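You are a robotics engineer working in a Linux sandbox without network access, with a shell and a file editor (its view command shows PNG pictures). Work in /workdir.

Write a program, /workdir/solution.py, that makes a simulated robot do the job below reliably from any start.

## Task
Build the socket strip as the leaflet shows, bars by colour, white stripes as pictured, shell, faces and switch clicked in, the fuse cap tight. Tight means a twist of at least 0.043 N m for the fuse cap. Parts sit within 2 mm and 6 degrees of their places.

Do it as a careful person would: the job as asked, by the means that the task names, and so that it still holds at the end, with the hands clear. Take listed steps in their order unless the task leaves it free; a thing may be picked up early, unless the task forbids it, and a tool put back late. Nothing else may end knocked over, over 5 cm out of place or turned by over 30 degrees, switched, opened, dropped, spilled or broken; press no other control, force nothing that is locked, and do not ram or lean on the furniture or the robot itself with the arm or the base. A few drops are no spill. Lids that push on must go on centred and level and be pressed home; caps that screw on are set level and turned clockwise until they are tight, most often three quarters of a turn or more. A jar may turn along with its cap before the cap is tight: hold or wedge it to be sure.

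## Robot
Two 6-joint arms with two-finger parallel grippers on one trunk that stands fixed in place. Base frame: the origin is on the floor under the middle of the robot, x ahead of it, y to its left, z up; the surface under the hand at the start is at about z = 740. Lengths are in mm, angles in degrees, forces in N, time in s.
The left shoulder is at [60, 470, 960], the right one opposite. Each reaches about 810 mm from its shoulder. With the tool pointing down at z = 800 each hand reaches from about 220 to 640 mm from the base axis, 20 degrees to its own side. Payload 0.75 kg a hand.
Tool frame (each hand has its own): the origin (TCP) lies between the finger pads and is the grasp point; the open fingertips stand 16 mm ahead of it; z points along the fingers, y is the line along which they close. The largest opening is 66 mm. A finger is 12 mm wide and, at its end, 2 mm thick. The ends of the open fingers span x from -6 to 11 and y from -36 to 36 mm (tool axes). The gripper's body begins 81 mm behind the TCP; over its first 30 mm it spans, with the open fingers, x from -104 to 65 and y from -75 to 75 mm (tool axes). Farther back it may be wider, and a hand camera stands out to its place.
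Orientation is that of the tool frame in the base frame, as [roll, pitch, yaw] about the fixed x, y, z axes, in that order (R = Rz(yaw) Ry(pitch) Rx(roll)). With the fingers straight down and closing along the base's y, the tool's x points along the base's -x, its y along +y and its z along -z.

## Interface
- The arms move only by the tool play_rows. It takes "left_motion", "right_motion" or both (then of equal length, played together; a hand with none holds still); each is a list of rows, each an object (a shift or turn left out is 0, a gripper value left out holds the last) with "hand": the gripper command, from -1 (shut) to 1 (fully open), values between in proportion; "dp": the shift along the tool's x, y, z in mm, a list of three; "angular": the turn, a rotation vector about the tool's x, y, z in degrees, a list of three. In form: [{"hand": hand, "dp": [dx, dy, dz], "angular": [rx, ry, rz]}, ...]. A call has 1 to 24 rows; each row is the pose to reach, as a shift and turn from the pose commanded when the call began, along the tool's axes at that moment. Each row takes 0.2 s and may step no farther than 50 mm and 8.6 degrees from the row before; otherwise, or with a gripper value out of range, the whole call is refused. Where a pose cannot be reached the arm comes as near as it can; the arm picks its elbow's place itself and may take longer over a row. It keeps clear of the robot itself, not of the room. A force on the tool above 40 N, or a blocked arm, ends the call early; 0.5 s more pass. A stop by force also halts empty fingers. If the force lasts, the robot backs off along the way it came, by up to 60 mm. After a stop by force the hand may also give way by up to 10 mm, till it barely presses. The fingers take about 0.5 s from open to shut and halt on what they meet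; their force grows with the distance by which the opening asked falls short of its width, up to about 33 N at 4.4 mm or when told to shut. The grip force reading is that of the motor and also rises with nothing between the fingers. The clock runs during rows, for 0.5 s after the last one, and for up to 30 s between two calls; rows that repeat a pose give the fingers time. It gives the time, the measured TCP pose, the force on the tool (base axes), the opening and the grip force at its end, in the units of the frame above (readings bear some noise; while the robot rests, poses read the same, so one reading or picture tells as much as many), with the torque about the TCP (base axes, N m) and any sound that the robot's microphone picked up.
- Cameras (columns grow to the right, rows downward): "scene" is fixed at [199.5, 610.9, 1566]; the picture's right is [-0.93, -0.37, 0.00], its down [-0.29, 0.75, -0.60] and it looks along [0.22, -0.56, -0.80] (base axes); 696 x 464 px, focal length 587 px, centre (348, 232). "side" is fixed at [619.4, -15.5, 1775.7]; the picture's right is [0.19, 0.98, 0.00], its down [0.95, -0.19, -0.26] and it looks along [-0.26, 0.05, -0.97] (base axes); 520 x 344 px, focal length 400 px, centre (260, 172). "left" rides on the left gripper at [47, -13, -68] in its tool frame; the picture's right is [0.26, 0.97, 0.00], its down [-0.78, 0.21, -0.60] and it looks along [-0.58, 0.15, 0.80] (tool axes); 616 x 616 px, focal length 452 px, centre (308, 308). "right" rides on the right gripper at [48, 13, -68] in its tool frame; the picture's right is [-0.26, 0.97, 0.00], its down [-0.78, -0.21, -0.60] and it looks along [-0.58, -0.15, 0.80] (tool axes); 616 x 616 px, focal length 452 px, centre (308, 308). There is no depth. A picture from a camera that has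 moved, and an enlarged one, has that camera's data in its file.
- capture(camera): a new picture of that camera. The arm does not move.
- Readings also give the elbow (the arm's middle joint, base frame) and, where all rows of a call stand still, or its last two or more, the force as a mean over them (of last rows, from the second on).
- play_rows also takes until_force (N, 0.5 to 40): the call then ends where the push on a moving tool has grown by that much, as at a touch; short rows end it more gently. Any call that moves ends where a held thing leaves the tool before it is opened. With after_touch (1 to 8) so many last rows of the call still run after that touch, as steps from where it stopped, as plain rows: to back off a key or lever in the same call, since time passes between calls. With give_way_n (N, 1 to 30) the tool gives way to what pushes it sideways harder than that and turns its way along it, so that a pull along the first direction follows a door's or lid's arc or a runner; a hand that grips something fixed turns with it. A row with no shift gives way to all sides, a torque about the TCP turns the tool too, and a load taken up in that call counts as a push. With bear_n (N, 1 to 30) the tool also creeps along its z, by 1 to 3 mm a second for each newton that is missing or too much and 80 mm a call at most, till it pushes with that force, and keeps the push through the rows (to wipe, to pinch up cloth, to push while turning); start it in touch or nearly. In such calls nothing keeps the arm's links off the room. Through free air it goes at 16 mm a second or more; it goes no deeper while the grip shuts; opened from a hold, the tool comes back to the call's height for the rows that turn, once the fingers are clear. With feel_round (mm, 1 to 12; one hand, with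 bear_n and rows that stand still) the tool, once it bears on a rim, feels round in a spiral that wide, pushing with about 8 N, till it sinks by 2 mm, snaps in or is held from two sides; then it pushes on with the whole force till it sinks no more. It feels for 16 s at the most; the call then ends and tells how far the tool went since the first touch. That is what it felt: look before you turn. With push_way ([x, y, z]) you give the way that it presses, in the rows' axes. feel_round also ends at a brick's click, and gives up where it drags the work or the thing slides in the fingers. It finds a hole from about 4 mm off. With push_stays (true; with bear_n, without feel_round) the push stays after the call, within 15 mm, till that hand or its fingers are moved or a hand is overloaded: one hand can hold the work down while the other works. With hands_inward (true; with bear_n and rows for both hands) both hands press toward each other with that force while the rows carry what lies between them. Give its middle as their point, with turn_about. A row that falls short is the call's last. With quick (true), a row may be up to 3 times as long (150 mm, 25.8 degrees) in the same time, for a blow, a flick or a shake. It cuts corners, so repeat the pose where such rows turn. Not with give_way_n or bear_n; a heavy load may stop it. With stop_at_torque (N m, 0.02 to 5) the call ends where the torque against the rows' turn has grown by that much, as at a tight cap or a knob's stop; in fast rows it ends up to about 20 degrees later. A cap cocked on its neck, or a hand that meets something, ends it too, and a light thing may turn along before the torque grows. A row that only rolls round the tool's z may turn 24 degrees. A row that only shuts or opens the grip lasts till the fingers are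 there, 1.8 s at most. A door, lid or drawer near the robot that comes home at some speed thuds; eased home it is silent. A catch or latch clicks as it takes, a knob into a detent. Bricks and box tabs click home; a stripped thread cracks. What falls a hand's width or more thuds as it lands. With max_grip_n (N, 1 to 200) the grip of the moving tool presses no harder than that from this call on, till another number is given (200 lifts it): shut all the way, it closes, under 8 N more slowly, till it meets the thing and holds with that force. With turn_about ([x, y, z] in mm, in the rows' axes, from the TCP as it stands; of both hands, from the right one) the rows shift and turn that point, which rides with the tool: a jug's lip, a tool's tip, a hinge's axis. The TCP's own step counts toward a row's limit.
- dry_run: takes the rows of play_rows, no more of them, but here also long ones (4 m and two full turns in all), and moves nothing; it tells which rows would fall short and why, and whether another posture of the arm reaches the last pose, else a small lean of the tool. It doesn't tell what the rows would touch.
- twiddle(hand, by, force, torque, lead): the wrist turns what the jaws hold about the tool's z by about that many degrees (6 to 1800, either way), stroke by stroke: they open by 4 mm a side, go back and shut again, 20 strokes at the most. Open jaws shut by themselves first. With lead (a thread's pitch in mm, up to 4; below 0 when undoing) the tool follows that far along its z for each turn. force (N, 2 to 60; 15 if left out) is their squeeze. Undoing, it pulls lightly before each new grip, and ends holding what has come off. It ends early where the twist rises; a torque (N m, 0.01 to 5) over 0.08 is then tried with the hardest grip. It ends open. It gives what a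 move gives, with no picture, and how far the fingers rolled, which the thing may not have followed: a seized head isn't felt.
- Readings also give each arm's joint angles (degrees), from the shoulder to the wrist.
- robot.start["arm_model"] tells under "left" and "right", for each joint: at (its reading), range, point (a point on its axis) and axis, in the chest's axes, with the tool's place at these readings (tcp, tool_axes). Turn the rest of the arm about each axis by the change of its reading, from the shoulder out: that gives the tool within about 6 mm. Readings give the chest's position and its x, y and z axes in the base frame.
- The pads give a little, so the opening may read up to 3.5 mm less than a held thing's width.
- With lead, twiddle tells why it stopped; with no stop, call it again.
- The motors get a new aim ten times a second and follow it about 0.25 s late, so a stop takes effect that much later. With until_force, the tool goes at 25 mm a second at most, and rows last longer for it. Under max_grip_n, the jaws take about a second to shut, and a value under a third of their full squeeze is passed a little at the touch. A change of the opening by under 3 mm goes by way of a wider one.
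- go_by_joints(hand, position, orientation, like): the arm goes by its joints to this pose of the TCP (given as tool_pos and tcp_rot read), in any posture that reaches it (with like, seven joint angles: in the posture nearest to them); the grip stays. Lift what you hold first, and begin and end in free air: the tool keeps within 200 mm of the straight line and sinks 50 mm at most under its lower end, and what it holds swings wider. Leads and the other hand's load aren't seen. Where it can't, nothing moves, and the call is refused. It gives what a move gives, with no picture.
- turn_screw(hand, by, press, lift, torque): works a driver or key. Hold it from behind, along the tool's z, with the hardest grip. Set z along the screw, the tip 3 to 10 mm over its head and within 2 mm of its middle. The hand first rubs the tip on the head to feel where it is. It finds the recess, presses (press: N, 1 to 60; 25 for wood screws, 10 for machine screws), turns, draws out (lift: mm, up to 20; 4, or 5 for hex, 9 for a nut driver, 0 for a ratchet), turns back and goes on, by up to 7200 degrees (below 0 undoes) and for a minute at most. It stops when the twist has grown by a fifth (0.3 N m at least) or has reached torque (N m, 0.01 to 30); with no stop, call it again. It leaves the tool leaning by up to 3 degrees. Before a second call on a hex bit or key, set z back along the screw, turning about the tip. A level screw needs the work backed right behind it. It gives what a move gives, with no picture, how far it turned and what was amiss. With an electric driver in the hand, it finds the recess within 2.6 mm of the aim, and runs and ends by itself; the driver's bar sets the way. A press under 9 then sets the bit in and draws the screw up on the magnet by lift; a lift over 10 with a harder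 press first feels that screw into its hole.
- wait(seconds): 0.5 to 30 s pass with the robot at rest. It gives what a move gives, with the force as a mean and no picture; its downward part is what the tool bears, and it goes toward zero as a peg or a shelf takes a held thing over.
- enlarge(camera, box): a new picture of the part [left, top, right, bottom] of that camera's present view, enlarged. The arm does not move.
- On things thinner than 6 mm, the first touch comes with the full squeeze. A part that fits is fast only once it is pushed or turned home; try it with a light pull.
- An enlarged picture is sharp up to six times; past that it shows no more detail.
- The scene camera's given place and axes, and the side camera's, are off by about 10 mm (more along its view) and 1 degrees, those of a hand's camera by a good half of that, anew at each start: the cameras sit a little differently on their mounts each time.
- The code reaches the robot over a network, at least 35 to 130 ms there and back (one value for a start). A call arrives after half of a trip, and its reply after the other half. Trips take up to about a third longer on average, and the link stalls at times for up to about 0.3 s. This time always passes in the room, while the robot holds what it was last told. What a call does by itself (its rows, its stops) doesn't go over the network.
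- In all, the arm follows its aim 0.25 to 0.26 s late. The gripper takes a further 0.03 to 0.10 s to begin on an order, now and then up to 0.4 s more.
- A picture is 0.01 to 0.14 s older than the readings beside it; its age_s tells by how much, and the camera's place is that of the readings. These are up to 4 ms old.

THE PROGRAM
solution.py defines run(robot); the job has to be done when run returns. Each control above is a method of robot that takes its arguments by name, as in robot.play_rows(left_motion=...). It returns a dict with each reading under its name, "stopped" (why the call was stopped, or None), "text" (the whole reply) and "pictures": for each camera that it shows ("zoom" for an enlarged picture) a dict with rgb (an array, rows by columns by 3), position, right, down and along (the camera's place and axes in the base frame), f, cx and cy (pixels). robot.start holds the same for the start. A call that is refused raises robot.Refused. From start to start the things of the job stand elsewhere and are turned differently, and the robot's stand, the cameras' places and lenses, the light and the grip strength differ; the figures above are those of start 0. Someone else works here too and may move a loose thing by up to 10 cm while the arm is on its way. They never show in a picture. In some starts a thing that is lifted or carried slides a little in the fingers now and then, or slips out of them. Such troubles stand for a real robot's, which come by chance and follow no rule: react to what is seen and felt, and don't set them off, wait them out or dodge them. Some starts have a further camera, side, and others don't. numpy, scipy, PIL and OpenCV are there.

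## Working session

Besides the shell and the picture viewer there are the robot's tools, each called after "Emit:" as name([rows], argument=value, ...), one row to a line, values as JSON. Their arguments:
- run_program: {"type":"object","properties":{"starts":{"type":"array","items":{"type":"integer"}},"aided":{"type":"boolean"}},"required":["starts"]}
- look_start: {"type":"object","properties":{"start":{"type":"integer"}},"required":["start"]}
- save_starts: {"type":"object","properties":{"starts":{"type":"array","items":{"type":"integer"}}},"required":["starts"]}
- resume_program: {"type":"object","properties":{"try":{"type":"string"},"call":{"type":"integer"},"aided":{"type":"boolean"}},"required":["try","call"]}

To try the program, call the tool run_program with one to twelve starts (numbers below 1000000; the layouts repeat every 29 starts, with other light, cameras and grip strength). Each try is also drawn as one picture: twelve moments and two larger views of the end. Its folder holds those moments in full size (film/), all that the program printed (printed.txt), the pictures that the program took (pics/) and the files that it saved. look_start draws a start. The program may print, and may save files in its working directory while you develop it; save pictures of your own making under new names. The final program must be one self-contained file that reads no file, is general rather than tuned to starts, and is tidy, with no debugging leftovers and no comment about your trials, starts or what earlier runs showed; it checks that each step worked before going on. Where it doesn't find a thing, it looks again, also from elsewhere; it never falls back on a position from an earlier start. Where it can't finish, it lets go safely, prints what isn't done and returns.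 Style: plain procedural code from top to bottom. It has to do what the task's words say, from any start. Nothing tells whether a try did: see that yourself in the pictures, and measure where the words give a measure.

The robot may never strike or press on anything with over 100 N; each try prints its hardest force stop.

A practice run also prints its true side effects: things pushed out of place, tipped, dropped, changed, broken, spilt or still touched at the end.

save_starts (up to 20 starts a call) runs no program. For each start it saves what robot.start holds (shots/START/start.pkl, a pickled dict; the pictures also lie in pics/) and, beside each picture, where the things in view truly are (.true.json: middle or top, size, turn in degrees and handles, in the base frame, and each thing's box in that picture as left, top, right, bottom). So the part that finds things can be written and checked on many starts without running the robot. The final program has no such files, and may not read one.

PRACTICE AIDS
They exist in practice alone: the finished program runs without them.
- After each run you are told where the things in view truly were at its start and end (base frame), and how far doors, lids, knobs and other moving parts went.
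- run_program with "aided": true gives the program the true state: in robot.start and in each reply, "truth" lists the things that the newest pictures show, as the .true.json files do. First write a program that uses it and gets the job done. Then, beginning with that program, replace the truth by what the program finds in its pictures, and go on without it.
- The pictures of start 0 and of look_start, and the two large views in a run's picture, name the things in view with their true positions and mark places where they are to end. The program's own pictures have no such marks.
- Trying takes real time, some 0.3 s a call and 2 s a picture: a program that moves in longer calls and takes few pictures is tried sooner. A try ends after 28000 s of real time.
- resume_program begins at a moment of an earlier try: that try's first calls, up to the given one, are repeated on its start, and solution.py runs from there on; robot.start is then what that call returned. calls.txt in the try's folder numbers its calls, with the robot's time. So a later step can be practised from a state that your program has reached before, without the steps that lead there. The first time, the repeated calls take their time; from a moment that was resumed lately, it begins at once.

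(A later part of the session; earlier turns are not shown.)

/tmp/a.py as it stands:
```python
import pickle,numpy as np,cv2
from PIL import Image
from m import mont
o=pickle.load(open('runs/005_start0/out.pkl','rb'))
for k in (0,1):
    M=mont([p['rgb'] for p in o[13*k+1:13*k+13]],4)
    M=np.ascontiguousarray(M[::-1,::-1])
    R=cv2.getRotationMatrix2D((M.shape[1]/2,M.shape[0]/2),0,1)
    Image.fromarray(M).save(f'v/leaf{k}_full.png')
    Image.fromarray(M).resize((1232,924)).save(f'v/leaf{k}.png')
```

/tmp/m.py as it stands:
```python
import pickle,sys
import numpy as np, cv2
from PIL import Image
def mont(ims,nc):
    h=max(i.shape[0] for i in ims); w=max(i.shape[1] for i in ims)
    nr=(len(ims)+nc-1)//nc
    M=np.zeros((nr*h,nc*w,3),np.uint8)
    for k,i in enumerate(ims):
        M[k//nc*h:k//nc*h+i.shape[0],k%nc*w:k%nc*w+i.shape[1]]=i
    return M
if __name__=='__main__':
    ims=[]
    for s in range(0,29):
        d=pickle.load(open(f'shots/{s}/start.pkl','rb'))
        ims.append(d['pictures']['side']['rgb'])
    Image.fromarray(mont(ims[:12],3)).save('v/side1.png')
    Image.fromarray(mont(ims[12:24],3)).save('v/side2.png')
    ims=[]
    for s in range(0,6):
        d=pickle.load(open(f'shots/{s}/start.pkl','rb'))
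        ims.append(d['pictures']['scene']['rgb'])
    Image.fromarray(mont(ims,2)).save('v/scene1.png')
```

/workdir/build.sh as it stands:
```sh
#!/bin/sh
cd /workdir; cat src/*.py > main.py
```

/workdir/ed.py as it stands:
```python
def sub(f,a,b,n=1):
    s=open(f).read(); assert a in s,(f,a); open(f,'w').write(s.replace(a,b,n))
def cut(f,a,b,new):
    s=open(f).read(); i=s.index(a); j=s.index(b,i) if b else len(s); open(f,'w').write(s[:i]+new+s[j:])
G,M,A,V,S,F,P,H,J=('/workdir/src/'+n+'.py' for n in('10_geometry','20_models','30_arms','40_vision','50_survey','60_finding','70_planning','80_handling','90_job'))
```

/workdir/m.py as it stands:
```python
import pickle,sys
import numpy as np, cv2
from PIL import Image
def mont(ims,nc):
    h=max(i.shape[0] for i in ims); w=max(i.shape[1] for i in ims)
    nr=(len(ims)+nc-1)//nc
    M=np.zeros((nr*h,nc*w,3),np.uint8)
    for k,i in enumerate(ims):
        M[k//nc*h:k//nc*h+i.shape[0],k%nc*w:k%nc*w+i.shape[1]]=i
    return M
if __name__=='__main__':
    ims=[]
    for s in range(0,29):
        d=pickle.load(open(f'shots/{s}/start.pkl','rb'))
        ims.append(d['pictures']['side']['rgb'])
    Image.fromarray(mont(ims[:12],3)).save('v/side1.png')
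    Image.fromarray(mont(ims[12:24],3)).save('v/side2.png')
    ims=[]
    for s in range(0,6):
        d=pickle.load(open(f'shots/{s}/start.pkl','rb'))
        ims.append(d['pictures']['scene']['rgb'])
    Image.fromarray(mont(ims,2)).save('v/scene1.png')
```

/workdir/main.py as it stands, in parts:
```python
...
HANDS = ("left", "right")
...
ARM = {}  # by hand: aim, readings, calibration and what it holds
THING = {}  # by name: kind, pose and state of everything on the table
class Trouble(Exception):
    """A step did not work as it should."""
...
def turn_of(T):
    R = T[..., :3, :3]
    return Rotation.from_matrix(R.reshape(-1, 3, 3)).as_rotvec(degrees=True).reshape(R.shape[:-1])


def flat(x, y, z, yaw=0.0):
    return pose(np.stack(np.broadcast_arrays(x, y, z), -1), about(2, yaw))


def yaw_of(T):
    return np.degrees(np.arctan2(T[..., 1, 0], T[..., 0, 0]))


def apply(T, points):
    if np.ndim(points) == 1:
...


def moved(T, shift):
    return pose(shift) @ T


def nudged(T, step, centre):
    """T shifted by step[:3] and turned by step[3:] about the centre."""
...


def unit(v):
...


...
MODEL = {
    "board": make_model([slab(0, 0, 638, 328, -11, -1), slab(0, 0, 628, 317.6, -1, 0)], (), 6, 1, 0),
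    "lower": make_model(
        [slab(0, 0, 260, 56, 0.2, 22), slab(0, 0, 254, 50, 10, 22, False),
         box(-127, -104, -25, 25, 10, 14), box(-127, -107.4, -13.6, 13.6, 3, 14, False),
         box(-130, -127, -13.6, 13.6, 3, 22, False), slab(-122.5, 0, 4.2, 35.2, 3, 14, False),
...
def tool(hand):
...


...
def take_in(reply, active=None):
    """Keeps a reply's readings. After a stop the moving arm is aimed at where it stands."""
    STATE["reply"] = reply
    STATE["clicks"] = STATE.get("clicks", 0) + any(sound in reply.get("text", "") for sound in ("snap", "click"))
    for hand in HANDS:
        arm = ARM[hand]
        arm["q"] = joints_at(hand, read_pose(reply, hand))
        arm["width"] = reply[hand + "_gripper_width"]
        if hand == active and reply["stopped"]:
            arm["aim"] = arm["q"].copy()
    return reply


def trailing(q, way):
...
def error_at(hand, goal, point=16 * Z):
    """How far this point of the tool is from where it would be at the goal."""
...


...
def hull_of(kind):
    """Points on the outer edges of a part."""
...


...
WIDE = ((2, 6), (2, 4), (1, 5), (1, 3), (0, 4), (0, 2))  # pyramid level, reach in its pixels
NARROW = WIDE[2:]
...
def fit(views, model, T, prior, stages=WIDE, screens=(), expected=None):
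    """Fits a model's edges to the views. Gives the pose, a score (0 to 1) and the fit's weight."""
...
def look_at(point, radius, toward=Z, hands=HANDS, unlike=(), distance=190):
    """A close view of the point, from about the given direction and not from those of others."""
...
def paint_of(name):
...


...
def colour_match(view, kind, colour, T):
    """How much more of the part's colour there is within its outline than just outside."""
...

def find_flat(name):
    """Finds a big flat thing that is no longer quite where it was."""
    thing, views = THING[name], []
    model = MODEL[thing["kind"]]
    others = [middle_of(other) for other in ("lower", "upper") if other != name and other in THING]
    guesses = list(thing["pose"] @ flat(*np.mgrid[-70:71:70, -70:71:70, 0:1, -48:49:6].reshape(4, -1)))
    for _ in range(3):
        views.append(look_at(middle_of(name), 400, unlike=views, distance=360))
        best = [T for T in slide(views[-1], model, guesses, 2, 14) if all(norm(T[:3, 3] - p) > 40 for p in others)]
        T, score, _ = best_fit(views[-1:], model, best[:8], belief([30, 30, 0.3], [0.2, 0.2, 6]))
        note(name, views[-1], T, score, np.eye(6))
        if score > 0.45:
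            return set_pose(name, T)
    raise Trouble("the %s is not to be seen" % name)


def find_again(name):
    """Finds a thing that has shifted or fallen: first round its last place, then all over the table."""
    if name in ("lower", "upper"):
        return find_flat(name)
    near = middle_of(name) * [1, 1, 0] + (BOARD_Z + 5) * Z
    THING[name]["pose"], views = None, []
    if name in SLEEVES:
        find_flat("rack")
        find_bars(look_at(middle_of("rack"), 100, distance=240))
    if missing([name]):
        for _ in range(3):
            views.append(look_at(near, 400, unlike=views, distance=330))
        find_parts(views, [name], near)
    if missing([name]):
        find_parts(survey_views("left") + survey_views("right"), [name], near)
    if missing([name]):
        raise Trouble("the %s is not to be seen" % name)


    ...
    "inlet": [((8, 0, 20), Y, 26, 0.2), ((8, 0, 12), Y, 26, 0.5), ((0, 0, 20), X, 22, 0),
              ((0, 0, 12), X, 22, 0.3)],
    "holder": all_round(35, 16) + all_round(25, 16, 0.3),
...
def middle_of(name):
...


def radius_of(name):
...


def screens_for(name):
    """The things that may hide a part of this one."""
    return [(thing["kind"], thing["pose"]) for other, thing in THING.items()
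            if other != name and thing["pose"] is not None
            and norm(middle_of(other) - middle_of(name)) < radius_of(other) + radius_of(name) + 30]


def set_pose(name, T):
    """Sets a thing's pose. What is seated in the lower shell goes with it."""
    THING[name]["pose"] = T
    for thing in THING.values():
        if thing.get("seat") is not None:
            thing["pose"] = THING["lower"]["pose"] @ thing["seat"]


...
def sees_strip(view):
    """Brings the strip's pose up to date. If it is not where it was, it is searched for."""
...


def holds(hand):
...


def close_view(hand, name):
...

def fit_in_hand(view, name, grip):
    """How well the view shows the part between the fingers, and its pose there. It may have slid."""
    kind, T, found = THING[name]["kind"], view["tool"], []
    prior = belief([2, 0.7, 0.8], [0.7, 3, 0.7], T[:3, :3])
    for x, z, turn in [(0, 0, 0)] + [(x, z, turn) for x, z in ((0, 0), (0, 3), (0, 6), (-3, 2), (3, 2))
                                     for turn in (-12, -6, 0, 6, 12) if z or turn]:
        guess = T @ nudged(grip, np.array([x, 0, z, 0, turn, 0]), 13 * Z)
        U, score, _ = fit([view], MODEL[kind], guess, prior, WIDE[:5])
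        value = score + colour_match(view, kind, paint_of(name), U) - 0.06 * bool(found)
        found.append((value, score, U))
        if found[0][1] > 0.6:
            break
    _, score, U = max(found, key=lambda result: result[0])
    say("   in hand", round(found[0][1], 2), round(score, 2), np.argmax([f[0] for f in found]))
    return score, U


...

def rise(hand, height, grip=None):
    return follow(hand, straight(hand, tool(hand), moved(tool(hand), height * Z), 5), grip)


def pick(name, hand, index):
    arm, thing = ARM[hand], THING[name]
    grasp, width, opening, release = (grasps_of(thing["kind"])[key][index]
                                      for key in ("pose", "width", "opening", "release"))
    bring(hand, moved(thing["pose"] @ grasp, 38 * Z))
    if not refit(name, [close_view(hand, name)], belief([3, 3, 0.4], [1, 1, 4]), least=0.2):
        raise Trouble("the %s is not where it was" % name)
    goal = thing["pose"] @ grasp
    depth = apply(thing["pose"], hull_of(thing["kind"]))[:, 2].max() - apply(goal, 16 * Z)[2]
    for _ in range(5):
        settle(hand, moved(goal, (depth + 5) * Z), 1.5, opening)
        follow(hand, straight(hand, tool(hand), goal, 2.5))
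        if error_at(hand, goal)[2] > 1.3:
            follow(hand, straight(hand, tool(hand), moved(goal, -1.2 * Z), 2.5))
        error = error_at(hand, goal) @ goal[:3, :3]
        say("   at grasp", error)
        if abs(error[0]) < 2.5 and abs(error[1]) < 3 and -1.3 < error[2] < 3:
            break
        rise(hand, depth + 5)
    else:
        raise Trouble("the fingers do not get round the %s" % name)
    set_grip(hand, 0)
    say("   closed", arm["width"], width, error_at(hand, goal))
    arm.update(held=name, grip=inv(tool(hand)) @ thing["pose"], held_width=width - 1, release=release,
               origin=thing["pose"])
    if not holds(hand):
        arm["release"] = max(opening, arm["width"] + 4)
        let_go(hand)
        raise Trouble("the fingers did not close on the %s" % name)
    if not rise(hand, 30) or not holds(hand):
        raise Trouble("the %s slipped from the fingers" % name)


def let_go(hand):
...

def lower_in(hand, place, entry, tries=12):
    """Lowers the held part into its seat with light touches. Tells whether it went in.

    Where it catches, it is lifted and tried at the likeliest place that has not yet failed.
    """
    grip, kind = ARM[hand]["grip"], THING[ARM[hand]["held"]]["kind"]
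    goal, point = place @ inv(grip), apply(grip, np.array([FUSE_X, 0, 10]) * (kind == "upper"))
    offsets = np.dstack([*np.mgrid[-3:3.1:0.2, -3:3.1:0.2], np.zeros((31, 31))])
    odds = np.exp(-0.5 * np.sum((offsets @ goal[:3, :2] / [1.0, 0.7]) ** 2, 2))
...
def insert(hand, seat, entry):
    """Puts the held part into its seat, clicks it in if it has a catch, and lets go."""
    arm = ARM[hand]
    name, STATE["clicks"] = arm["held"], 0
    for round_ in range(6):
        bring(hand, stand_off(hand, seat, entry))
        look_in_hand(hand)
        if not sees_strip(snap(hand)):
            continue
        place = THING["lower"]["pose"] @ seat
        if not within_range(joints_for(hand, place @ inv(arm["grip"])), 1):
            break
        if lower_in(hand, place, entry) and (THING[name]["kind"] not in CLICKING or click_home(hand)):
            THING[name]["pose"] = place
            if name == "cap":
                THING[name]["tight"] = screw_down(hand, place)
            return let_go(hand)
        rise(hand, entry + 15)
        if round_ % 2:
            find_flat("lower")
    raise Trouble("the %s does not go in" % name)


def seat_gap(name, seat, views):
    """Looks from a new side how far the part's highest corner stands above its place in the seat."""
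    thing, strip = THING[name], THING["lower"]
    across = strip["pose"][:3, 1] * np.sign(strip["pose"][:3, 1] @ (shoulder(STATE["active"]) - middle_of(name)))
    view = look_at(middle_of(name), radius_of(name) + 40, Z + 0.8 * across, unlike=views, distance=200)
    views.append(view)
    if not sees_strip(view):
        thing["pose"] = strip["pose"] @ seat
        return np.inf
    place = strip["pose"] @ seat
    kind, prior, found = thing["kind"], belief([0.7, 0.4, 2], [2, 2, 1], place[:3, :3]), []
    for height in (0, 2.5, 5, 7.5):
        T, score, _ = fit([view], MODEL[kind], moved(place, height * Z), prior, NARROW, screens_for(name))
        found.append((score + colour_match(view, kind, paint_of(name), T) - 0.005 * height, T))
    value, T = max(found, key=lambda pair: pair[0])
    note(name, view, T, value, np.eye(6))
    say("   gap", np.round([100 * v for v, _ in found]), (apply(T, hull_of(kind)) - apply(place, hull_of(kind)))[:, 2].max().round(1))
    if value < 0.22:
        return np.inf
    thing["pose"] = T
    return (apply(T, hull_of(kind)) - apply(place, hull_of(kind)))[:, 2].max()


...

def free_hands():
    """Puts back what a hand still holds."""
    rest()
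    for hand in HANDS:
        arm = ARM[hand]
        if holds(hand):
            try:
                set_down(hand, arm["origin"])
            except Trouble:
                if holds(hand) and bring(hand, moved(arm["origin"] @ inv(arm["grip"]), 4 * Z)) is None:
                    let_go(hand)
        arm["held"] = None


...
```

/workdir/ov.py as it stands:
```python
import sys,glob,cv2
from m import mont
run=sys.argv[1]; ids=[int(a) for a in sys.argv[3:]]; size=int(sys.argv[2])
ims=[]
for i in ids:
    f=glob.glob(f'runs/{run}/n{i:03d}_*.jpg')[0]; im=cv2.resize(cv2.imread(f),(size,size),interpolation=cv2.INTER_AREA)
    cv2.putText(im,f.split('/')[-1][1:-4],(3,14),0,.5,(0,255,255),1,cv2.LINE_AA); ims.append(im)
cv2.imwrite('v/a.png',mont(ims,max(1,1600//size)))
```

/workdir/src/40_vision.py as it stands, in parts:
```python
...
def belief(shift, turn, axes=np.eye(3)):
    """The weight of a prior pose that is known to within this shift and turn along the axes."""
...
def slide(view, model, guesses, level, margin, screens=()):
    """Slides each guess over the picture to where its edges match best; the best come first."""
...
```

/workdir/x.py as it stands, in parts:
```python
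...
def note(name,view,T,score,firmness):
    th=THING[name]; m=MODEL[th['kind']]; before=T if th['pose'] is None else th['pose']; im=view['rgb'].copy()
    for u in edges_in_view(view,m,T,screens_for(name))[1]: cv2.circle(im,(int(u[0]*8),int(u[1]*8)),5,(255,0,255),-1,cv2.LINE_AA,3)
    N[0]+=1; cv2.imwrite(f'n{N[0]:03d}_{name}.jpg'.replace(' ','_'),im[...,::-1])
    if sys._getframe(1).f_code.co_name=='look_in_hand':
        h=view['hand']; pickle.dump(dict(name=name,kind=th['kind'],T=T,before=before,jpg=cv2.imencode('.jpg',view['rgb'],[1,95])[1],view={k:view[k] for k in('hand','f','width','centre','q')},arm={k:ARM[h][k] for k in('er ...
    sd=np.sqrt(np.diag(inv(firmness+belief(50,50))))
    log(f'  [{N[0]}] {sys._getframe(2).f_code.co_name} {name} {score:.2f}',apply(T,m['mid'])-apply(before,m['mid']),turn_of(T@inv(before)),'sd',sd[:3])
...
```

```bash
cd /workdir; grep -A75 "^face 1 direct" runs/032_start3/log.txt | cut -c1-110 | head -84; grep "in hand" runs/032_*/log.txt -A1 | grep -v '^--' | sed 's/.*log.txt.//' | paste - - | cut -c1-110 | awk '{$1="";$2="";print}' | cut -c1-100
```

```text
face 1 direct left 2.4 t 661.2
  [59] pick face 1 0.52 [ 0.7 -1.   0.8] [ 0.4  0.2 -0.1] sd [0.1 0.1 0.2]
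   at grasp [ 0.7 -0.3 -0.3]
   closed 45.5 46.0 [ 0.8 -1.   0.4]
   in hand 0.55 0.55 0
  [60] insert face 1 0.55 [ 1.4 -0.3  0.3] [-0.5 -0.2 -0.3] sd [1. 1. 1.]
  [61] sees_strip lower 0.70 [-0.1 -1.   0. ] [-0.1 -0.1 -0.1] sd [0.1 0.1 0.2]
   peck [0. 0. 0.] [0.9 1.3 6.6] [-1.6  1.9  7.6]
   peck [0. 0. 0.] [0.9 1.9 6.5] [-1.1  2.7  9. ]
   peck [0. 0. 0.] [0.2 0.2 5.4] [-1.9  1.2  7.2]
   peck [-0.4 -0.2 -0. ] [-0.3 -0.3  4.6] [-1.   2.2  6.5]
   peck [-0.8  0.   0. ] [0.2 1.6 6.9] [-1.1  2.2  8.9]
   peck [-0.8  0.   0. ] [-1.  -0.8  4.3] [-0.6  2.3  6.9]
   peck [ 0.8 -0.2 -0. ] [2.3 1.2 6.9] [-0.9  4.  10.2]
   peck [ 0.8 -0.2 -0. ] [ 0.  -0.8  4.2] [-0.6  2.6  6.2]
   peck [ 1.  -0.2 -0. ] [-0.4 -0.5  3.7] [-1.4  1.9  7.4]
   peck [ 1.2 -0.2 -0. ] [ 1.5 -1.   3.5] [0.7 2.3 6.4]
   peck [-1.   0.4  0. ] [-0.8 -0.3  3.3] [-2.1  2.1  8.2]
   peck [ 1. -0. -0.] [ 1.3 -0.4  3.3] [-0.3  1.9  6.6]
   in hand 0.44 0.53 2
  [62] insert face 1 0.53 [0.5 0.7 0.7] [ 7.7  0.4 -0.1] sd [1. 1. 1.]
  [63] sees_strip lower 0.70 [ 0.2 -0.6  0. ] [-0.  -0.1 -0. ] sd [0.1 0.1 0.2]
   peck [0. 0. 0.] [0.9 1.2 6.2] [-0.8  3.3  8.9]
   peck [-0.2  0.   0. ] [1.  1.1 6.2] [-2.5  1.8 12.5]
   peck [-0.2  0.   0. ] [1.1 1.1 6.2] [-1.2  1.3  7. ]
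   peck [-0.2 -0.2 -0. ] [ 0.3 -0.7  5.6] [-1.   1.4  7.2]
   peck [-0.6  0.   0. ] [-1.1 -0.   5.2] [-0.6  2.4  7.1]
   peck [-0.2  0.   0. ] [1.5 1.3 6.8] [-1.2  2.1  7.1]
   peck [-0.2  0.   0. ] [-1.  -0.1  5. ] [-2.6  2.5  7.2]
   peck [ 0.2 -0.  -0. ] [0.8 1.7 7.1] [-0.3  2.7  9.4]
   peck [ 0.2 -0.  -0. ] [ 0.  -0.5  5.1] [-0.6  2.5  7.1]
   peck [ 0.8 -0.2 -0. ] [ 0.5 -0.9  5. ] [0.1 2.  5.6]
   peck [-0.2  0.4  0. ] [-0.3  1.7  7. ] [-2.1  0.9  8. ]
   peck [-0.2  0.2  0. ] [-1.2 -0.2  4.9] [-0.6  2.4  6.4]
  [64] insert lower 0.28 [ 0.2  0.  -0. ] [ 0.  -0.   0.2] sd [1. 1. 1.]
  [65] insert lower 0.17 [ 5.3 33.3 -7.5] [-0.  -0.   0.2] sd [1. 1. 1.]
  [66] insert lower 0.41 [-0.7  0.9  1.7] [0.2 0.  0.2] sd [1. 1. 1.]
Trying again: the lower is not to be seen
   in hand 0.49 0.49 0
  [67] set_down face 1 0.49 [ 0.5  0.5 -0.2] [1.8 0.1 0. ] sd [1. 1. 1.]
examine face 0.83 [451.8 -57.3 759.8] tilt 0.0 -89.0
  [68] find_parts face 1 0.83 [0. 0. 0.] [ 0. -0.  0.] sd [1. 1. 1.]
face 1 direct right 2.6 t 806.1
  [69] pick face 1 0.49 [-0.1  0.4 -0.1] [-0.3 -0.1 -0.1] sd [0.1 0.1 0.2]
   at grasp [ 0.5 -0.3  2.2]
   closed 45.7 46.0 [-0.5  1.1 -2.2]
   in hand 0.58 0.58 0
  [70] insert face 1 0.58 [-0.6 -0.7 -0.2] [0.1 0.3 0. ] sd [1. 1. 1.]
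  [71] sees_strip lower 0.61 [ 0.3  0.8 -0. ] [0.2 0.  0.1] sd [0.1 0.2 0.3]
   peck [0. 0. 0.] [-0.9  0.2  5.2] [-2.3 -2.8  3. ]
   peck [ 0.4 -0.   0. ] [-0.6  0.1  5.1] [-2.4 -4.   3.3]
   peck [ 0.6 -0.   0. ] [-0.9  0.5  5.6] [-0.3 -0.5  2.6]
   peck [ 0.6 -0.   0. ] [-0.7  1.3  5.6] [-0.8  0.3  2.4]
   peck [ 0.6 -0.   0. ] [ 1.3 -0.6  5.5] [-3.4 -7.1  4.5]
   peck [ 0.6 -0.   0. ] [ 1.1 -0.1  3.2] [-1.2 -1.9  0.1]
      on [0.4 0.1 0.7] [-1.4 -1.3  1.8]
   press 8 [369.3  99.8 807.2] [-2.1 -4.2 11.5]
   swung [369.4  99.8 807.2] [-2.3 -4.  12.7]
   press 14 [369.4  99.5 807.1] [ 0.1  0.  22. ]
   swung [369.5  99.9 807.2] [-2.8 -4.  19.5]
   press 20 [369.6  99.8 807.2] [-1.1 -1.5 28.3]
   in hand 0.53 0.53 0
  [72] insert face 1 0.53 [-0.1  0.2 -0.3] [0.  0.1 0. ] sd [1. 1. 1.]
  [73] sees_strip lower 0.63 [ 0.3  1.  -0.1] [0.1 0.  0. ] sd [0.1 0.2 0.3]
   peck [0. 0. 0.] [-1.2  0.1  5.6] [-1.2 -3.8  5. ]
   peck [ 0.2 -0.   0. ] [-0.5 -0.5  5.8] [-0.3 -2.9  3.9]
   peck [0.4 0.2 0. ] [-0.6 -0.2  5.7] [-0.8 -1.1  4. ]
   peck [0.6 0.2 0. ] [ 1.6 -0.1  3.3] [-0.4  0.6  1.9]
      on [1.  0.1 0.9] [-3.5 -6.4  2.4]
   press 8 [369.6 100.1 807.1] [-0.2  0.3 12.1]
   swung [369.6  99.7 807.1] [-1.1 -3.4 13. ]
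   press 14 [369.5  99.6 807.3] [ 1.   0.  21.2]
   swung [369.4 100.1 807.3] [-1.7 -1.7 18.6]
   press 20 [369.4  99.8 807.4] [-0.1 -1.3 26.5]
  [74] insert lower 0.15 [-51.6 -92.8   5.1] [-0.  0. -0.] sd [1. 1. 1.]
  [75] insert lower 0.20 [69.6 -1.9 -4.3] [ 0.2 -0.2 44.4] sd [1. 1. 1.]
  [76] insert lower 0.14 [-49.7  86.8  23.6] [ 0.1 -0.  -0.4] sd [1. 1. 1.]
Trying again: the lower is not to be seen
   in hand 0.51 0.51 0
  [77] set_down face 1 0.51 [-0.1  0.1 -0.2] [ 0.4 -0.   0.1] sd [1. 1. 1.]
examine face 0.83 [451.  -56.2 757.9] tilt 0.0 -89.0
  [78] find_parts face 1 0.83 [0. 0. 0.] [ 0. -0.  0.] sd [1. 1. 1.]
face 1 direct left 2.6 t 955.7
  [79] pick face 1 0.37 [-0.1 -0.2  0.4] [-0.8  0.2  0.1] sd [0.1 0.1 0.2]
  0.65 0.65 0 [14] set_down lower 0.65 [ 0.2 -0.7 0.5] [ 0. 0.1 -0.1] sd [1. 1. 1.]
  0.55 0.55 0 [17] insert brown bar 0.55 [-0.1 0.1 -0. ] [ 0.6 -0.3 0. ] sd [1. 1. 1.]
  0.48 0.48 0 [22] insert green bar 0.48 [-1. 0.1 -0.6] [-1.7 -0.3 0.3] sd [1. 1. 1.]
  0.41 0.41 0 [27] insert blue bar 0.41 [ 0.2 -0.9 -0.5] [-0.2 0.2 0.1] sd [1. 1. 1.]
  0.55 0.55 0 [14] set_down lower 0.55 [-1.1 0.5 -0.2] [0.1 0.1 0.4] sd [1. 1. 1.]
  0.62 0.62 0 [17] insert brown bar 0.62 [-0.6 -0.5 0.4] [-1. -0.4 0.3] sd [1. 1. 1.]
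  0.57 0.57 0 [22] insert green bar 0.57 [-0.3 0.5 0.1] [-0.3 0.3 0.3] sd [1. 1. 1.]
  0.42 0.42 0 [27] insert blue bar 0.42 [-0.5 0.4 -0. ] [-0.4 0. 0.1] sd [1. 1. 1.]
  0.8 0.8 0 [32] insert inlet 0.80 [-0.2 0.9 -0.1] [ 0.7 -0.1 0.2] sd [1. 1. 1.]
  0.62 0.62 0 [14] insert brown bar 0.62 [0.3 0.1 0.2] [0.3 0.1 0.6] sd [1. 1. 1.]
  0.46 0.46 0 [19] insert green bar 0.46 [-0.3 -0.2 -0.1] [ 0.8 -0. -0.3] sd [1. 1. 1.]
  0.59 0.59 0 [24] insert blue bar 0.59 [-0.9 -0.3 0.1] [0.4 0.2 0.1] sd [1. 1. 1.]
  0.58 0.58 0 [29] insert inlet 0.58 [-0.4 -0.9 -0.1] [-0.3 -0. 0.1] sd [1. 1. 1.]
  0.54 0.54 0 [34] insert holder 0.54 [ 0.6 0.8 -0.2] [-0.2 0.3 -0.1] sd [1. 1. 1.]
  0.7 0.7 0 [39] insert upper 0.70 [-1.3 0.3 0.1] [-0.3 -0. 0.1] sd [1. 1. 1.]
  0.64 0.64 0 [42] set_down lower 0.64 [-0.6 0.5 -0.9] [-0.1 -0.2 0.1] sd [1. 1. 1.]
  0.26 0.43 12 [45] insert shutter 1 0.43 [-1.2 -1.8 -6.3] [-0.6 0. 0.2] sd [1. 1. 1.]
  0.44 0.54 8 [50] insert shutter 2 0.54 [-0.1 0.8 -2.3] [-5.9 -0.3 0. ] sd [1. 1. 1.]
  0.4 0.4 0 [55] insert shutter 3 0.40 [ 0.3 -0.2 -0.1] [-0.2 0.1 0.3] sd [1. 1. 1.]
  0.55 0.55 0 [60] insert face 1 0.55 [ 1.4 -0.3 0.3] [-0.5 -0.2 -0.3] sd [1. 1. 1.]
  0.44 0.53 2 [62] insert face 1 0.53 [0.5 0.7 0.7] [ 7.7 0.4 -0.1] sd [1. 1. 1.]
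  0.49 0.49 0 [67] set_down face 1 0.49 [ 0.5 0.5 -0.2] [1.8 0.1 0. ] sd [1. 1. 1.]
  0.58 0.58 0 [70] insert face 1 0.58 [-0.6 -0.7 -0.2] [0.1 0.3 0. ] sd [1. 1. 1.]
  0.53 0.53 0 [72] insert face 1 0.53 [-0.1 0.2 -0.3] [0. 0.1 0. ] sd [1. 1. 1.]
  0.51 0.51 0 [77] set_down face 1 0.51 [-0.1 0.1 -0.2] [ 0.4 -0. 0.1] sd [1. 1. 1.]
  0.5 0.5 0 [80] insert face 1 0.50 [-0.6 -0.3 -1.9] [3.7 0.1 0.1] sd [1. 1. 1.]
  0.38 0.38 0 [83] insert face 2 0.38 [1. 0.8 0.4] [ 1. 1.7 -0.2] sd [1. 1. 1.]
  0.47 0.47 0 [86] set_down face 3 0.47 [1.4 1.4 0.3] [-0.2 -0.1 0.2] sd [1. 1. 1.]
  0.49 0.49 0 [88] insert face 3 0.49 [ 1.4 0.5 -0.6] [-0.2 0.3 -0. ] sd [1. 1. 1.]
  0.28 0.28 0 [91] insert fuse 0.28 [-0.6 -0.8 -0.1] [0. 0. 0.1] sd [1. 1. 1.]
  0.29 0.4 16 [96] insert switch 0.40 [ 2.2 4.3 -0.9] [ 3.6 -2.2 0. ] sd [1. 1. 1.]
  0.36 0.36 0 [98] set_down switch 0.36 [ 0.4 0. -0.1] [-0.2 0.3 0.1] sd [1. 1. 1.]
  0.3 0.38 6 [101] insert switch 0.38 [ 1.5 3.2 -1.9] [ 2.9 -1.9 0. ] sd [1. 1. 1.]
  0.38 0.38 0 [103] set_down switch 0.38 [0.1 0.3 0.2] [0.4 0.4 0. ] sd [1. 1. 1.]
  0.25 0.41 6 [106] insert switch 0.41 [ 2.9 1.9 -2.2] [ 2.7 -2. 0.1] sd [1. 1. 1.]
  0.38 0.38 0 [108] set_down switch 0.38 [-0.3 -0.3 0. ] [0.4 0.6 0.1] sd [1. 1. 1.]
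  0.29 0.39 6 [111] insert switch 0.39 [ 2.1 3. -2.3] [ 2.9 -2. -0. ] sd [1. 1. 1.]
  0.38 0.38 0 [113] set_down switch 0.38 [-0.7 0.6 -0.1] [0.2 0.5 0.1] sd [1. 1. 1.]
  0.34 0.34 0 [116] insert switch 0.34 [ 0.3 1.1 -0.1] [-1.1 0.5 0.1] sd [1. 1. 1.]
  0.63 0.63 0 [119] set_down cap 0.63 [-0.4 0.4 -0.7] [0.2 1.1 0. ] sd [1. 1. 1.]
  0.47 0.47 0 [121] insert cap 0.47 [-0.5 0.1 0.8] [-0.1 -0.6 -0.2] sd [1. 1. 1.]
```

```bash
cd /workdir; python3 ov.py 032_start3 400 45 50 55 48 53 58 96 101 98 70 71 64; grep -A14 "^shutter 1 direct" runs/032_start3/log.txt | cut -c1-110
```

```text
shutter 1 direct left 0.3 t 542.4
  [44] pick shutter 1 0.47 [ 0.1  0.  -0. ] [-0.5  0.2  0. ] sd [0.1 0.1 0.6]
   at grasp [ 0.9  0.2 -0.3]
   closed 3.8 5.0 [ 2.  -1.7  0.8]
   in hand 0.26 0.43 12
  [45] insert shutter 1 0.43 [-1.2 -1.8 -6.3] [-0.6  0.   0.2] sd [1. 1. 1.]
  [46] sees_strip lower 0.71 [ 0.  -0.3  0.2] [-0. -0. -0.] sd [0.3 0.1 0.4]
   peck [0. 0. 0.] [ 0.3  0.6 -1.6] [ 0.4 -0.1  1.3]
  [47] sees_strip lower 0.64 [0.3 0.2 0.3] [ 0.   0.2 -0. ] sd [0.1 0.1 0.2]
  [48] <genexpr> shutter 1 0.77 [0.5 1.  0.6] [ 2.6  0.7 -0.2] sd [1. 1. 1.]
   gap [77. 65. 46. 35.] 0.9
dump shutter 1 t 581.1
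shutter 2 direct right 0.6 t 581.1
  [49] pick shutter 2 0.42 [0.1 0.  0.1] [-0.1  0.2 -0.1] sd [0.3 0.1 0.6]
   at grasp [0.4 0.3 1.4]
```

View /workdir/v/a.png

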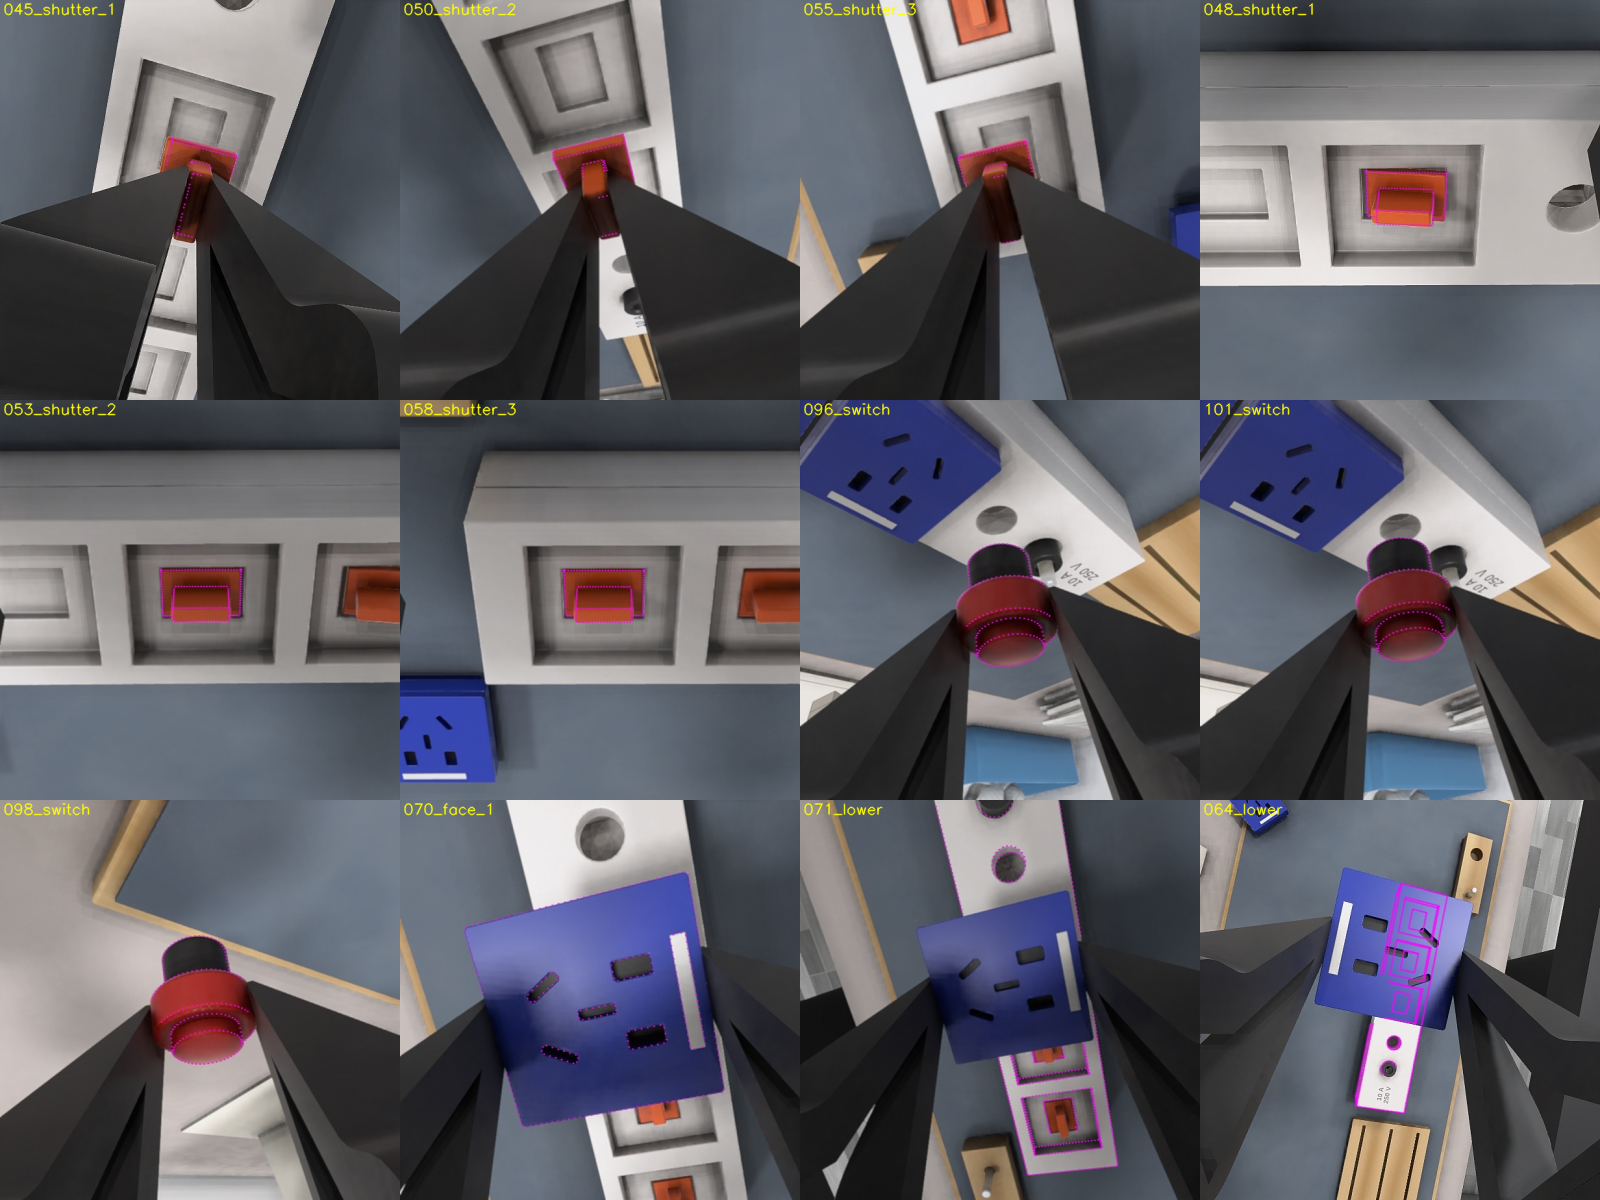

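```bash
cd /workdir; python3 - <<'E'
from ed import *
cut(H,'def screens_for','def set_pose','''def screens_for(name):
    """The things that may hide a part of this one."""
    held = [arm["held"] for arm in ARM.values()]
    return [(thing["kind"], thing["pose"]) for other, thing in THING.items()
            if other != name and thing["pose"] is not None
            and (other in held or norm(middle_of(other) - middle_of(name)) < radius_of(other) + radius_of(name) + 30)]


''')
sub(A,'''            arm["aim"] = arm["q"].copy()
''','''            arm["aim"] = arm["q"].copy()
        if arm["held"]:
            THING[arm["held"]]["pose"] = tool(hand) @ arm["grip"]
''')
cut(H,'def fit_in_hand','def rise','''def fit_in_hand(hand, view, grip, across, upright, expected=None):
    """Fits the held part, which can only shift along the pads and turn about the closing axis."""
    T, name = view["tool"], ARM[hand]["held"]
    level = unit(np.cross(T[:3, 1], Z))
    axes = np.c_[level, T[:3, 1], np.cross(level, T[:3, 1])]
    prior = belief([across, 0.4, upright], [0.7, 3, 0.7], axes)
    U, score, _ = fit([view], MODEL[THING[name]["kind"]], T @ grip, prior, WIDE[:5],
                      expected=None if expected is None else T @ expected)
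    return inv(T) @ U, score


def look_in_hand(hand):
    """Makes sure that the part is still held, and finds how far it has slid or turned."""
    arm = ARM[hand]
    name, grip = arm["held"], arm["grip"]
    if not holds(hand):
        raise Trouble("the %s slipped from the fingers" % name)
    view, hull = close_view(hand, name), hull_of(THING[name]["kind"])
    now, score = fit_in_hand(hand, view, grip, 0.3, 2)
    if score < 0.75 * arm["clearness"]:
        down = unit(-view["tool"][2, :3] * [1, 0, 1])
        guesses = [nudged(grip, np.r_[drop * down, 0, turn, 0], 13 * Z)
                   for drop in (-2, 0, 3, 6) for turn in range(-18, 19, 6)]
        slid, value = max((fit_in_hand(hand, view, guess, 0.3, 2) for guess in guesses), key=lambda pair: pair[1])
        if value > score + 0.12:
            now, score = slid, value
    change = norm(apply(now, hull) - apply(grip, hull), axis=1).max()
    say("   in hand", round(arm["clearness"], 2), round(score, 2), "change", change.round(1), (now @ inv(grip) @ [0, 0, 13, 1])[:3] - 13 * Z, turn_of(now @ inv(grip)))
    note(name, view, view["tool"] @ now, score, np.eye(6))
    if score < 0.4 * arm["clearness"]:
        raise Trouble("the %s does not sit in the fingers as it should" % name)
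    if change > 1:
        arm["grip"] = now
        THING[name]["pose"] = tool(hand) @ now


''')
cut(H,'    arm.update(held=name','    if not rise(hand, 30)','''    miss = (tool(hand)[:3, 3] - goal[:3, 3]) @ goal[:3, :3] * [1, 0, 1]
    arm.update(held=name, grip=moved(inv(grasp), -miss), held_width=width - 1, release=release, origin=thing["pose"])
    if not holds(hand):
        arm["release"] = max(opening, arm["width"] + 4)
        let_go(hand)
        raise Trouble("the fingers did not close on the %s" % name)
    view = close_view(hand, name)
    arm["grip"], arm["clearness"] = fit_in_hand(hand, view, arm["grip"], 2, 0.2)
    note(name, view, view["tool"] @ arm["grip"], arm["clearness"], np.eye(6))
''')
sub(H,'''miss = (tool(hand)[:3, 3] - goal[:3, 3]) @''','''miss = error_at(hand, goal) @''')
sub(H,'''        if round_ % 2:
            find_flat("lower")
''','')
sub(H,'for round_ in range(6):','for _ in range(5):')
sub(H,'tries=12','tries=8')
cut(H,'def seat_gap','def free_hands','''def seat_views(name, seat, count):
    """Close views of a seat from several sides, each tied to the strip as it shows in it."""
    strip, views = THING["lower"], []
    for _ in range(count + 2):
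        point = apply(strip["pose"] @ seat, MODEL[THING[name]["kind"]]["mid"])
        across = strip["pose"][:3, 1] * (-1) ** len(views)
        view = look_at(point, radius_of(name) + 45, Z + 0.5 * across, unlike=views, distance=210)
        if sees_strip(view):
            view["over strip"] = inv(strip["pose"]) @ view["camera"]
            views.append(view)
        if len(views) == count:
            break
    return [dict(view, camera=strip["pose"] @ view["over strip"]) for view in views]


def find_at_seat(name, seat):
    """Looks for the part in or over its seat. Gives the height of its highest corner over its place."""
    thing, views = THING[name], seat_views(name, seat, 2)
    kind, place = thing["kind"], THING["lower"]["pose"] @ seat
    thing["pose"], hull, found = place, hull_of(kind), []
    tips = np.degrees(3 / np.ptp(hull, axis=0)[1::-1].clip(15))
    steps = [(0, 0, z, 0, 0, 0) for z in (0, 3, 6, 9)]
    steps += [np.r_[0, 0, 1.5, tips * way, 0] for way in ((1, 0), (-1, 0), (0, 1), (0, -1))]
    for step in steps:
        guess = place @ nudged(np.eye(4), np.array(step), np.zeros(3))
        T, score, _ = fit(views, MODEL[kind], guess, belief(1.5, 3), NARROW, screens_for(name))
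        match = np.mean([colour_match(view, kind, paint_of(name), T) for view in views])
        found.append((score + match - 0.02 * bool(found), T))
    value, T = max(found, key=lambda pair: pair[0])
    gap = (apply(T, hull) - apply(place, hull))[:, 2].max()
    for view in views:
        note(name, view, T, value, np.eye(6))
    say("   gap", np.round([100 * v for v, _ in found]), gap.round(1))
    if value < 0.22:
        return np.inf
    thing["pose"] = T
    return gap


def looks_seated(name, seat):
    return any(find_at_seat(name, seat) < 1.6 for _ in range(2))


''')
cut(F,'def find_flat','def find_again','''def find_flat(name):
    """Finds a big flat thing that may no longer be where it was."""
    thing, views = THING[name], []
    model, last = MODEL[thing["kind"]], thing["pose"]
    others = [middle_of(other) for other in ("lower", "upper") if other != name and other in THING]
    guesses = list(last @ flat(*np.mgrid[-70:71:70, -70:71:70, 0:1, -48:49:6].reshape(4, -1)))
    free = [hand for hand in HANDS if not ARM[hand]["held"]]
    for hands in (free, HANDS, HANDS):
        with suppress(OutOfReach):
            views.append(look_at(last[:3, 3], 400, hands=hands, unlike=views, distance=360))
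            slid = [T for T in slide(views[-1], model, guesses, 2, 14) if all(norm(T[:3, 3] - p) > 40 for p in others)]
            found = []
            for guess in [last] + slid[:10]:
                set_pose(name, guess)
                found.append(fit(views[-1:], model, guess, belief([30, 30, 0.3], [0.2, 0.2, 6]), WIDE, screens_for(name)))
            T, score, _ = max(found, key=lambda result: result[1])
            set_pose(name, last)
            note(name, views[-1], T, score, np.eye(6))
            if score > 0.45:
                return set_pose(name, flat(*T[:2, 3], last[2, 3], yaw_of(T)))
    raise Trouble("the %s is not to be seen" % name)


''')
sub(P,'''              ((0, 0, 12), X, 22, 0.3)]''','''              ((0, 0, 12), X, 22, 0.3), ((-3.5, 0, 21), Y, 34, 1), ((-3.5, 0, 12), Y, 34, 1)]''')
sub('x.py',"sys._getframe(1).f_code.co_name=='look_in_hand'","False")
E
./build.sh; cat a.py; ls runs/032_start52 | grep -v json | head -30 | tr '\n' ' '; grep -c . runs/032_start52/calls.txt; head -30 runs/032_start52/log.txt | cut -c1-120
```

```text
from x import *
import d,time
def setup(s):
    dd=pickle.load(open('runs/015_start9/state_survey.pkl','rb')); ARM.update(dd[0]); THING.clear()
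    TR=d.truth(s); tl=[t for t in TR if t['name']=='lower shell'][0]; fu=[t for t in TR if 'fuse'in t['name'] and 'cer' in t['name']][0]
    L={'lower':flat(*tl['centre'][:2],751,tl['yaw']),'board':flat(fu['centre'][0]+122,fu['centre'][1]+170,751,-90)}
    from_truth(TR,L)
if __name__=='__main__':
  for s,names in((0,['face 0','face 1','face 2']),(10,['shutter 2','face 2']),(8,['shutter 1']),(20,['brown bar','green bar','blue bar'])):
    setup(s); print(s,'lower',THING['lower']['pose'][:2,3],'upper',THING['upper']['pose'][:2,3],yaw_of(THING['upper']['pose']),STATE['board'][:2,3])
    for n in names:
        f=heights([n]); th=THING[n]; G=grasps_of(th['kind'])
        print('  ',n,th['pose'][:3,3],yaw_of(th['pose']),len(G['pose']),[(h,np.isfinite(pick_costs(h,n,None)).sum(),np.isfinite(pick_costs(h,n,f)).sum()) for h in HANDS])
  G=grasps_of('face'); print(sorted(set(np.round(angle_between(G['pose'][:,:3,2],-Z),1))))
calls.txt film film.png log.txt n001_rack.jpg n002_block.jpg n003_switch.jpg n004_shutter_1.jpg n005_shutter_2.jpg n006_shutter_3.jpg n007_face_1.jpg n008_face_2.jpg n009_face_3.jpg n010_cap.jpg n011_holder.jpg pics printed.txt solution.py 494
  [1] survey rack 0.00 [0. 0. 0.] [-0.  0.  0.] sd [1. 1. 1.]
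brown bar [ 0.  0. 68.]
green bar [ 0. 80.  0.]
blue bar [80.  0.  0.]
  [2] survey block 0.00 [0. 0. 0.] [ 0. -0.  0.] sd [1. 1. 1.]
examine switch 0.68 [ 294.9 -277.2  751.9] tilt 0.0 180.0
  [3] find_parts switch 0.68 [0. 0. 0.] [-0. -0. -0.] sd [1. 1. 1.]
examine shutter 0.64 [ 624.3 -106.9  757.8] tilt 0.0 139.0
  [4] find_parts shutter 1 0.64 [0. 0. 0.] [-0.  0. -0.] sd [1. 1. 1.]
examine shutter 0.67 [ 357.6 -209.   757.6] tilt 0.0 -37.0
  [5] find_parts shutter 2 0.67 [0. 0. 0.] [-0.  0.  0.] sd [1. 1. 1.]
examine shutter 0.75 [353.9  53.7 756.8] tilt 0.0 134.0
  [6] find_parts shutter 3 0.75 [0. 0. 0.] [-0.  0. -0.] sd [1. 1. 1.]
examine face 0.85 [ 581.  -160.1  758.9] tilt 0.0 -91.0
  [7] find_parts face 1 0.85 [0. 0. 0.] [-0.  0. -0.] sd [1. 1. 1.]
examine face 0.91 [ 493.7 -107.7  758.9] tilt 0.0 -3.0
  [8] find_parts face 2 0.91 [0. 0. 0.] [ 0. -0.  0.] sd [1. 1. 1.]
examine face 0.94 [ 501.7 -194.8  759. ] tilt 0.0 -4.0
  [9] find_parts face 3 0.94 [0. 0. 0.] [ 0.  0. -0.] sd [1. 1. 1.]
examine cap 0.04 [624.2 145.  757.9] tilt 90.0 48.0
examine cap -0.03 [526.8 377.4 748.5] tilt 90.0 179.0
examine cap 0.08 [300.6 307.9 747.3] tilt 90.0 142.0
examine holder 0.08 [299.7 310.3 766.1] tilt 0.0 53.0
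examine cap 0.04 [633.1 147.6 752.8] tilt 90.0 -58.0
examine cap 0.23 [ 296.5 -230.7  747. ] tilt 0.0 60.0
  [10] find_parts cap 0.23 [0. 0. 0.] [-0.  0.  0.] sd [1. 1. 1.]
examine inlet 0.08 [630.3 146.6 765.3] tilt 0.0 -41.0
examine inlet -0.0 [629.4 147.8 765.3] tilt 0.0 -36.0
examine holder -0.08 [510.6 376.9 763.4] tilt 19.0 170.0
examine holder -0.0 [379.8 176.  753.4] tilt 90.0 -1.0
```

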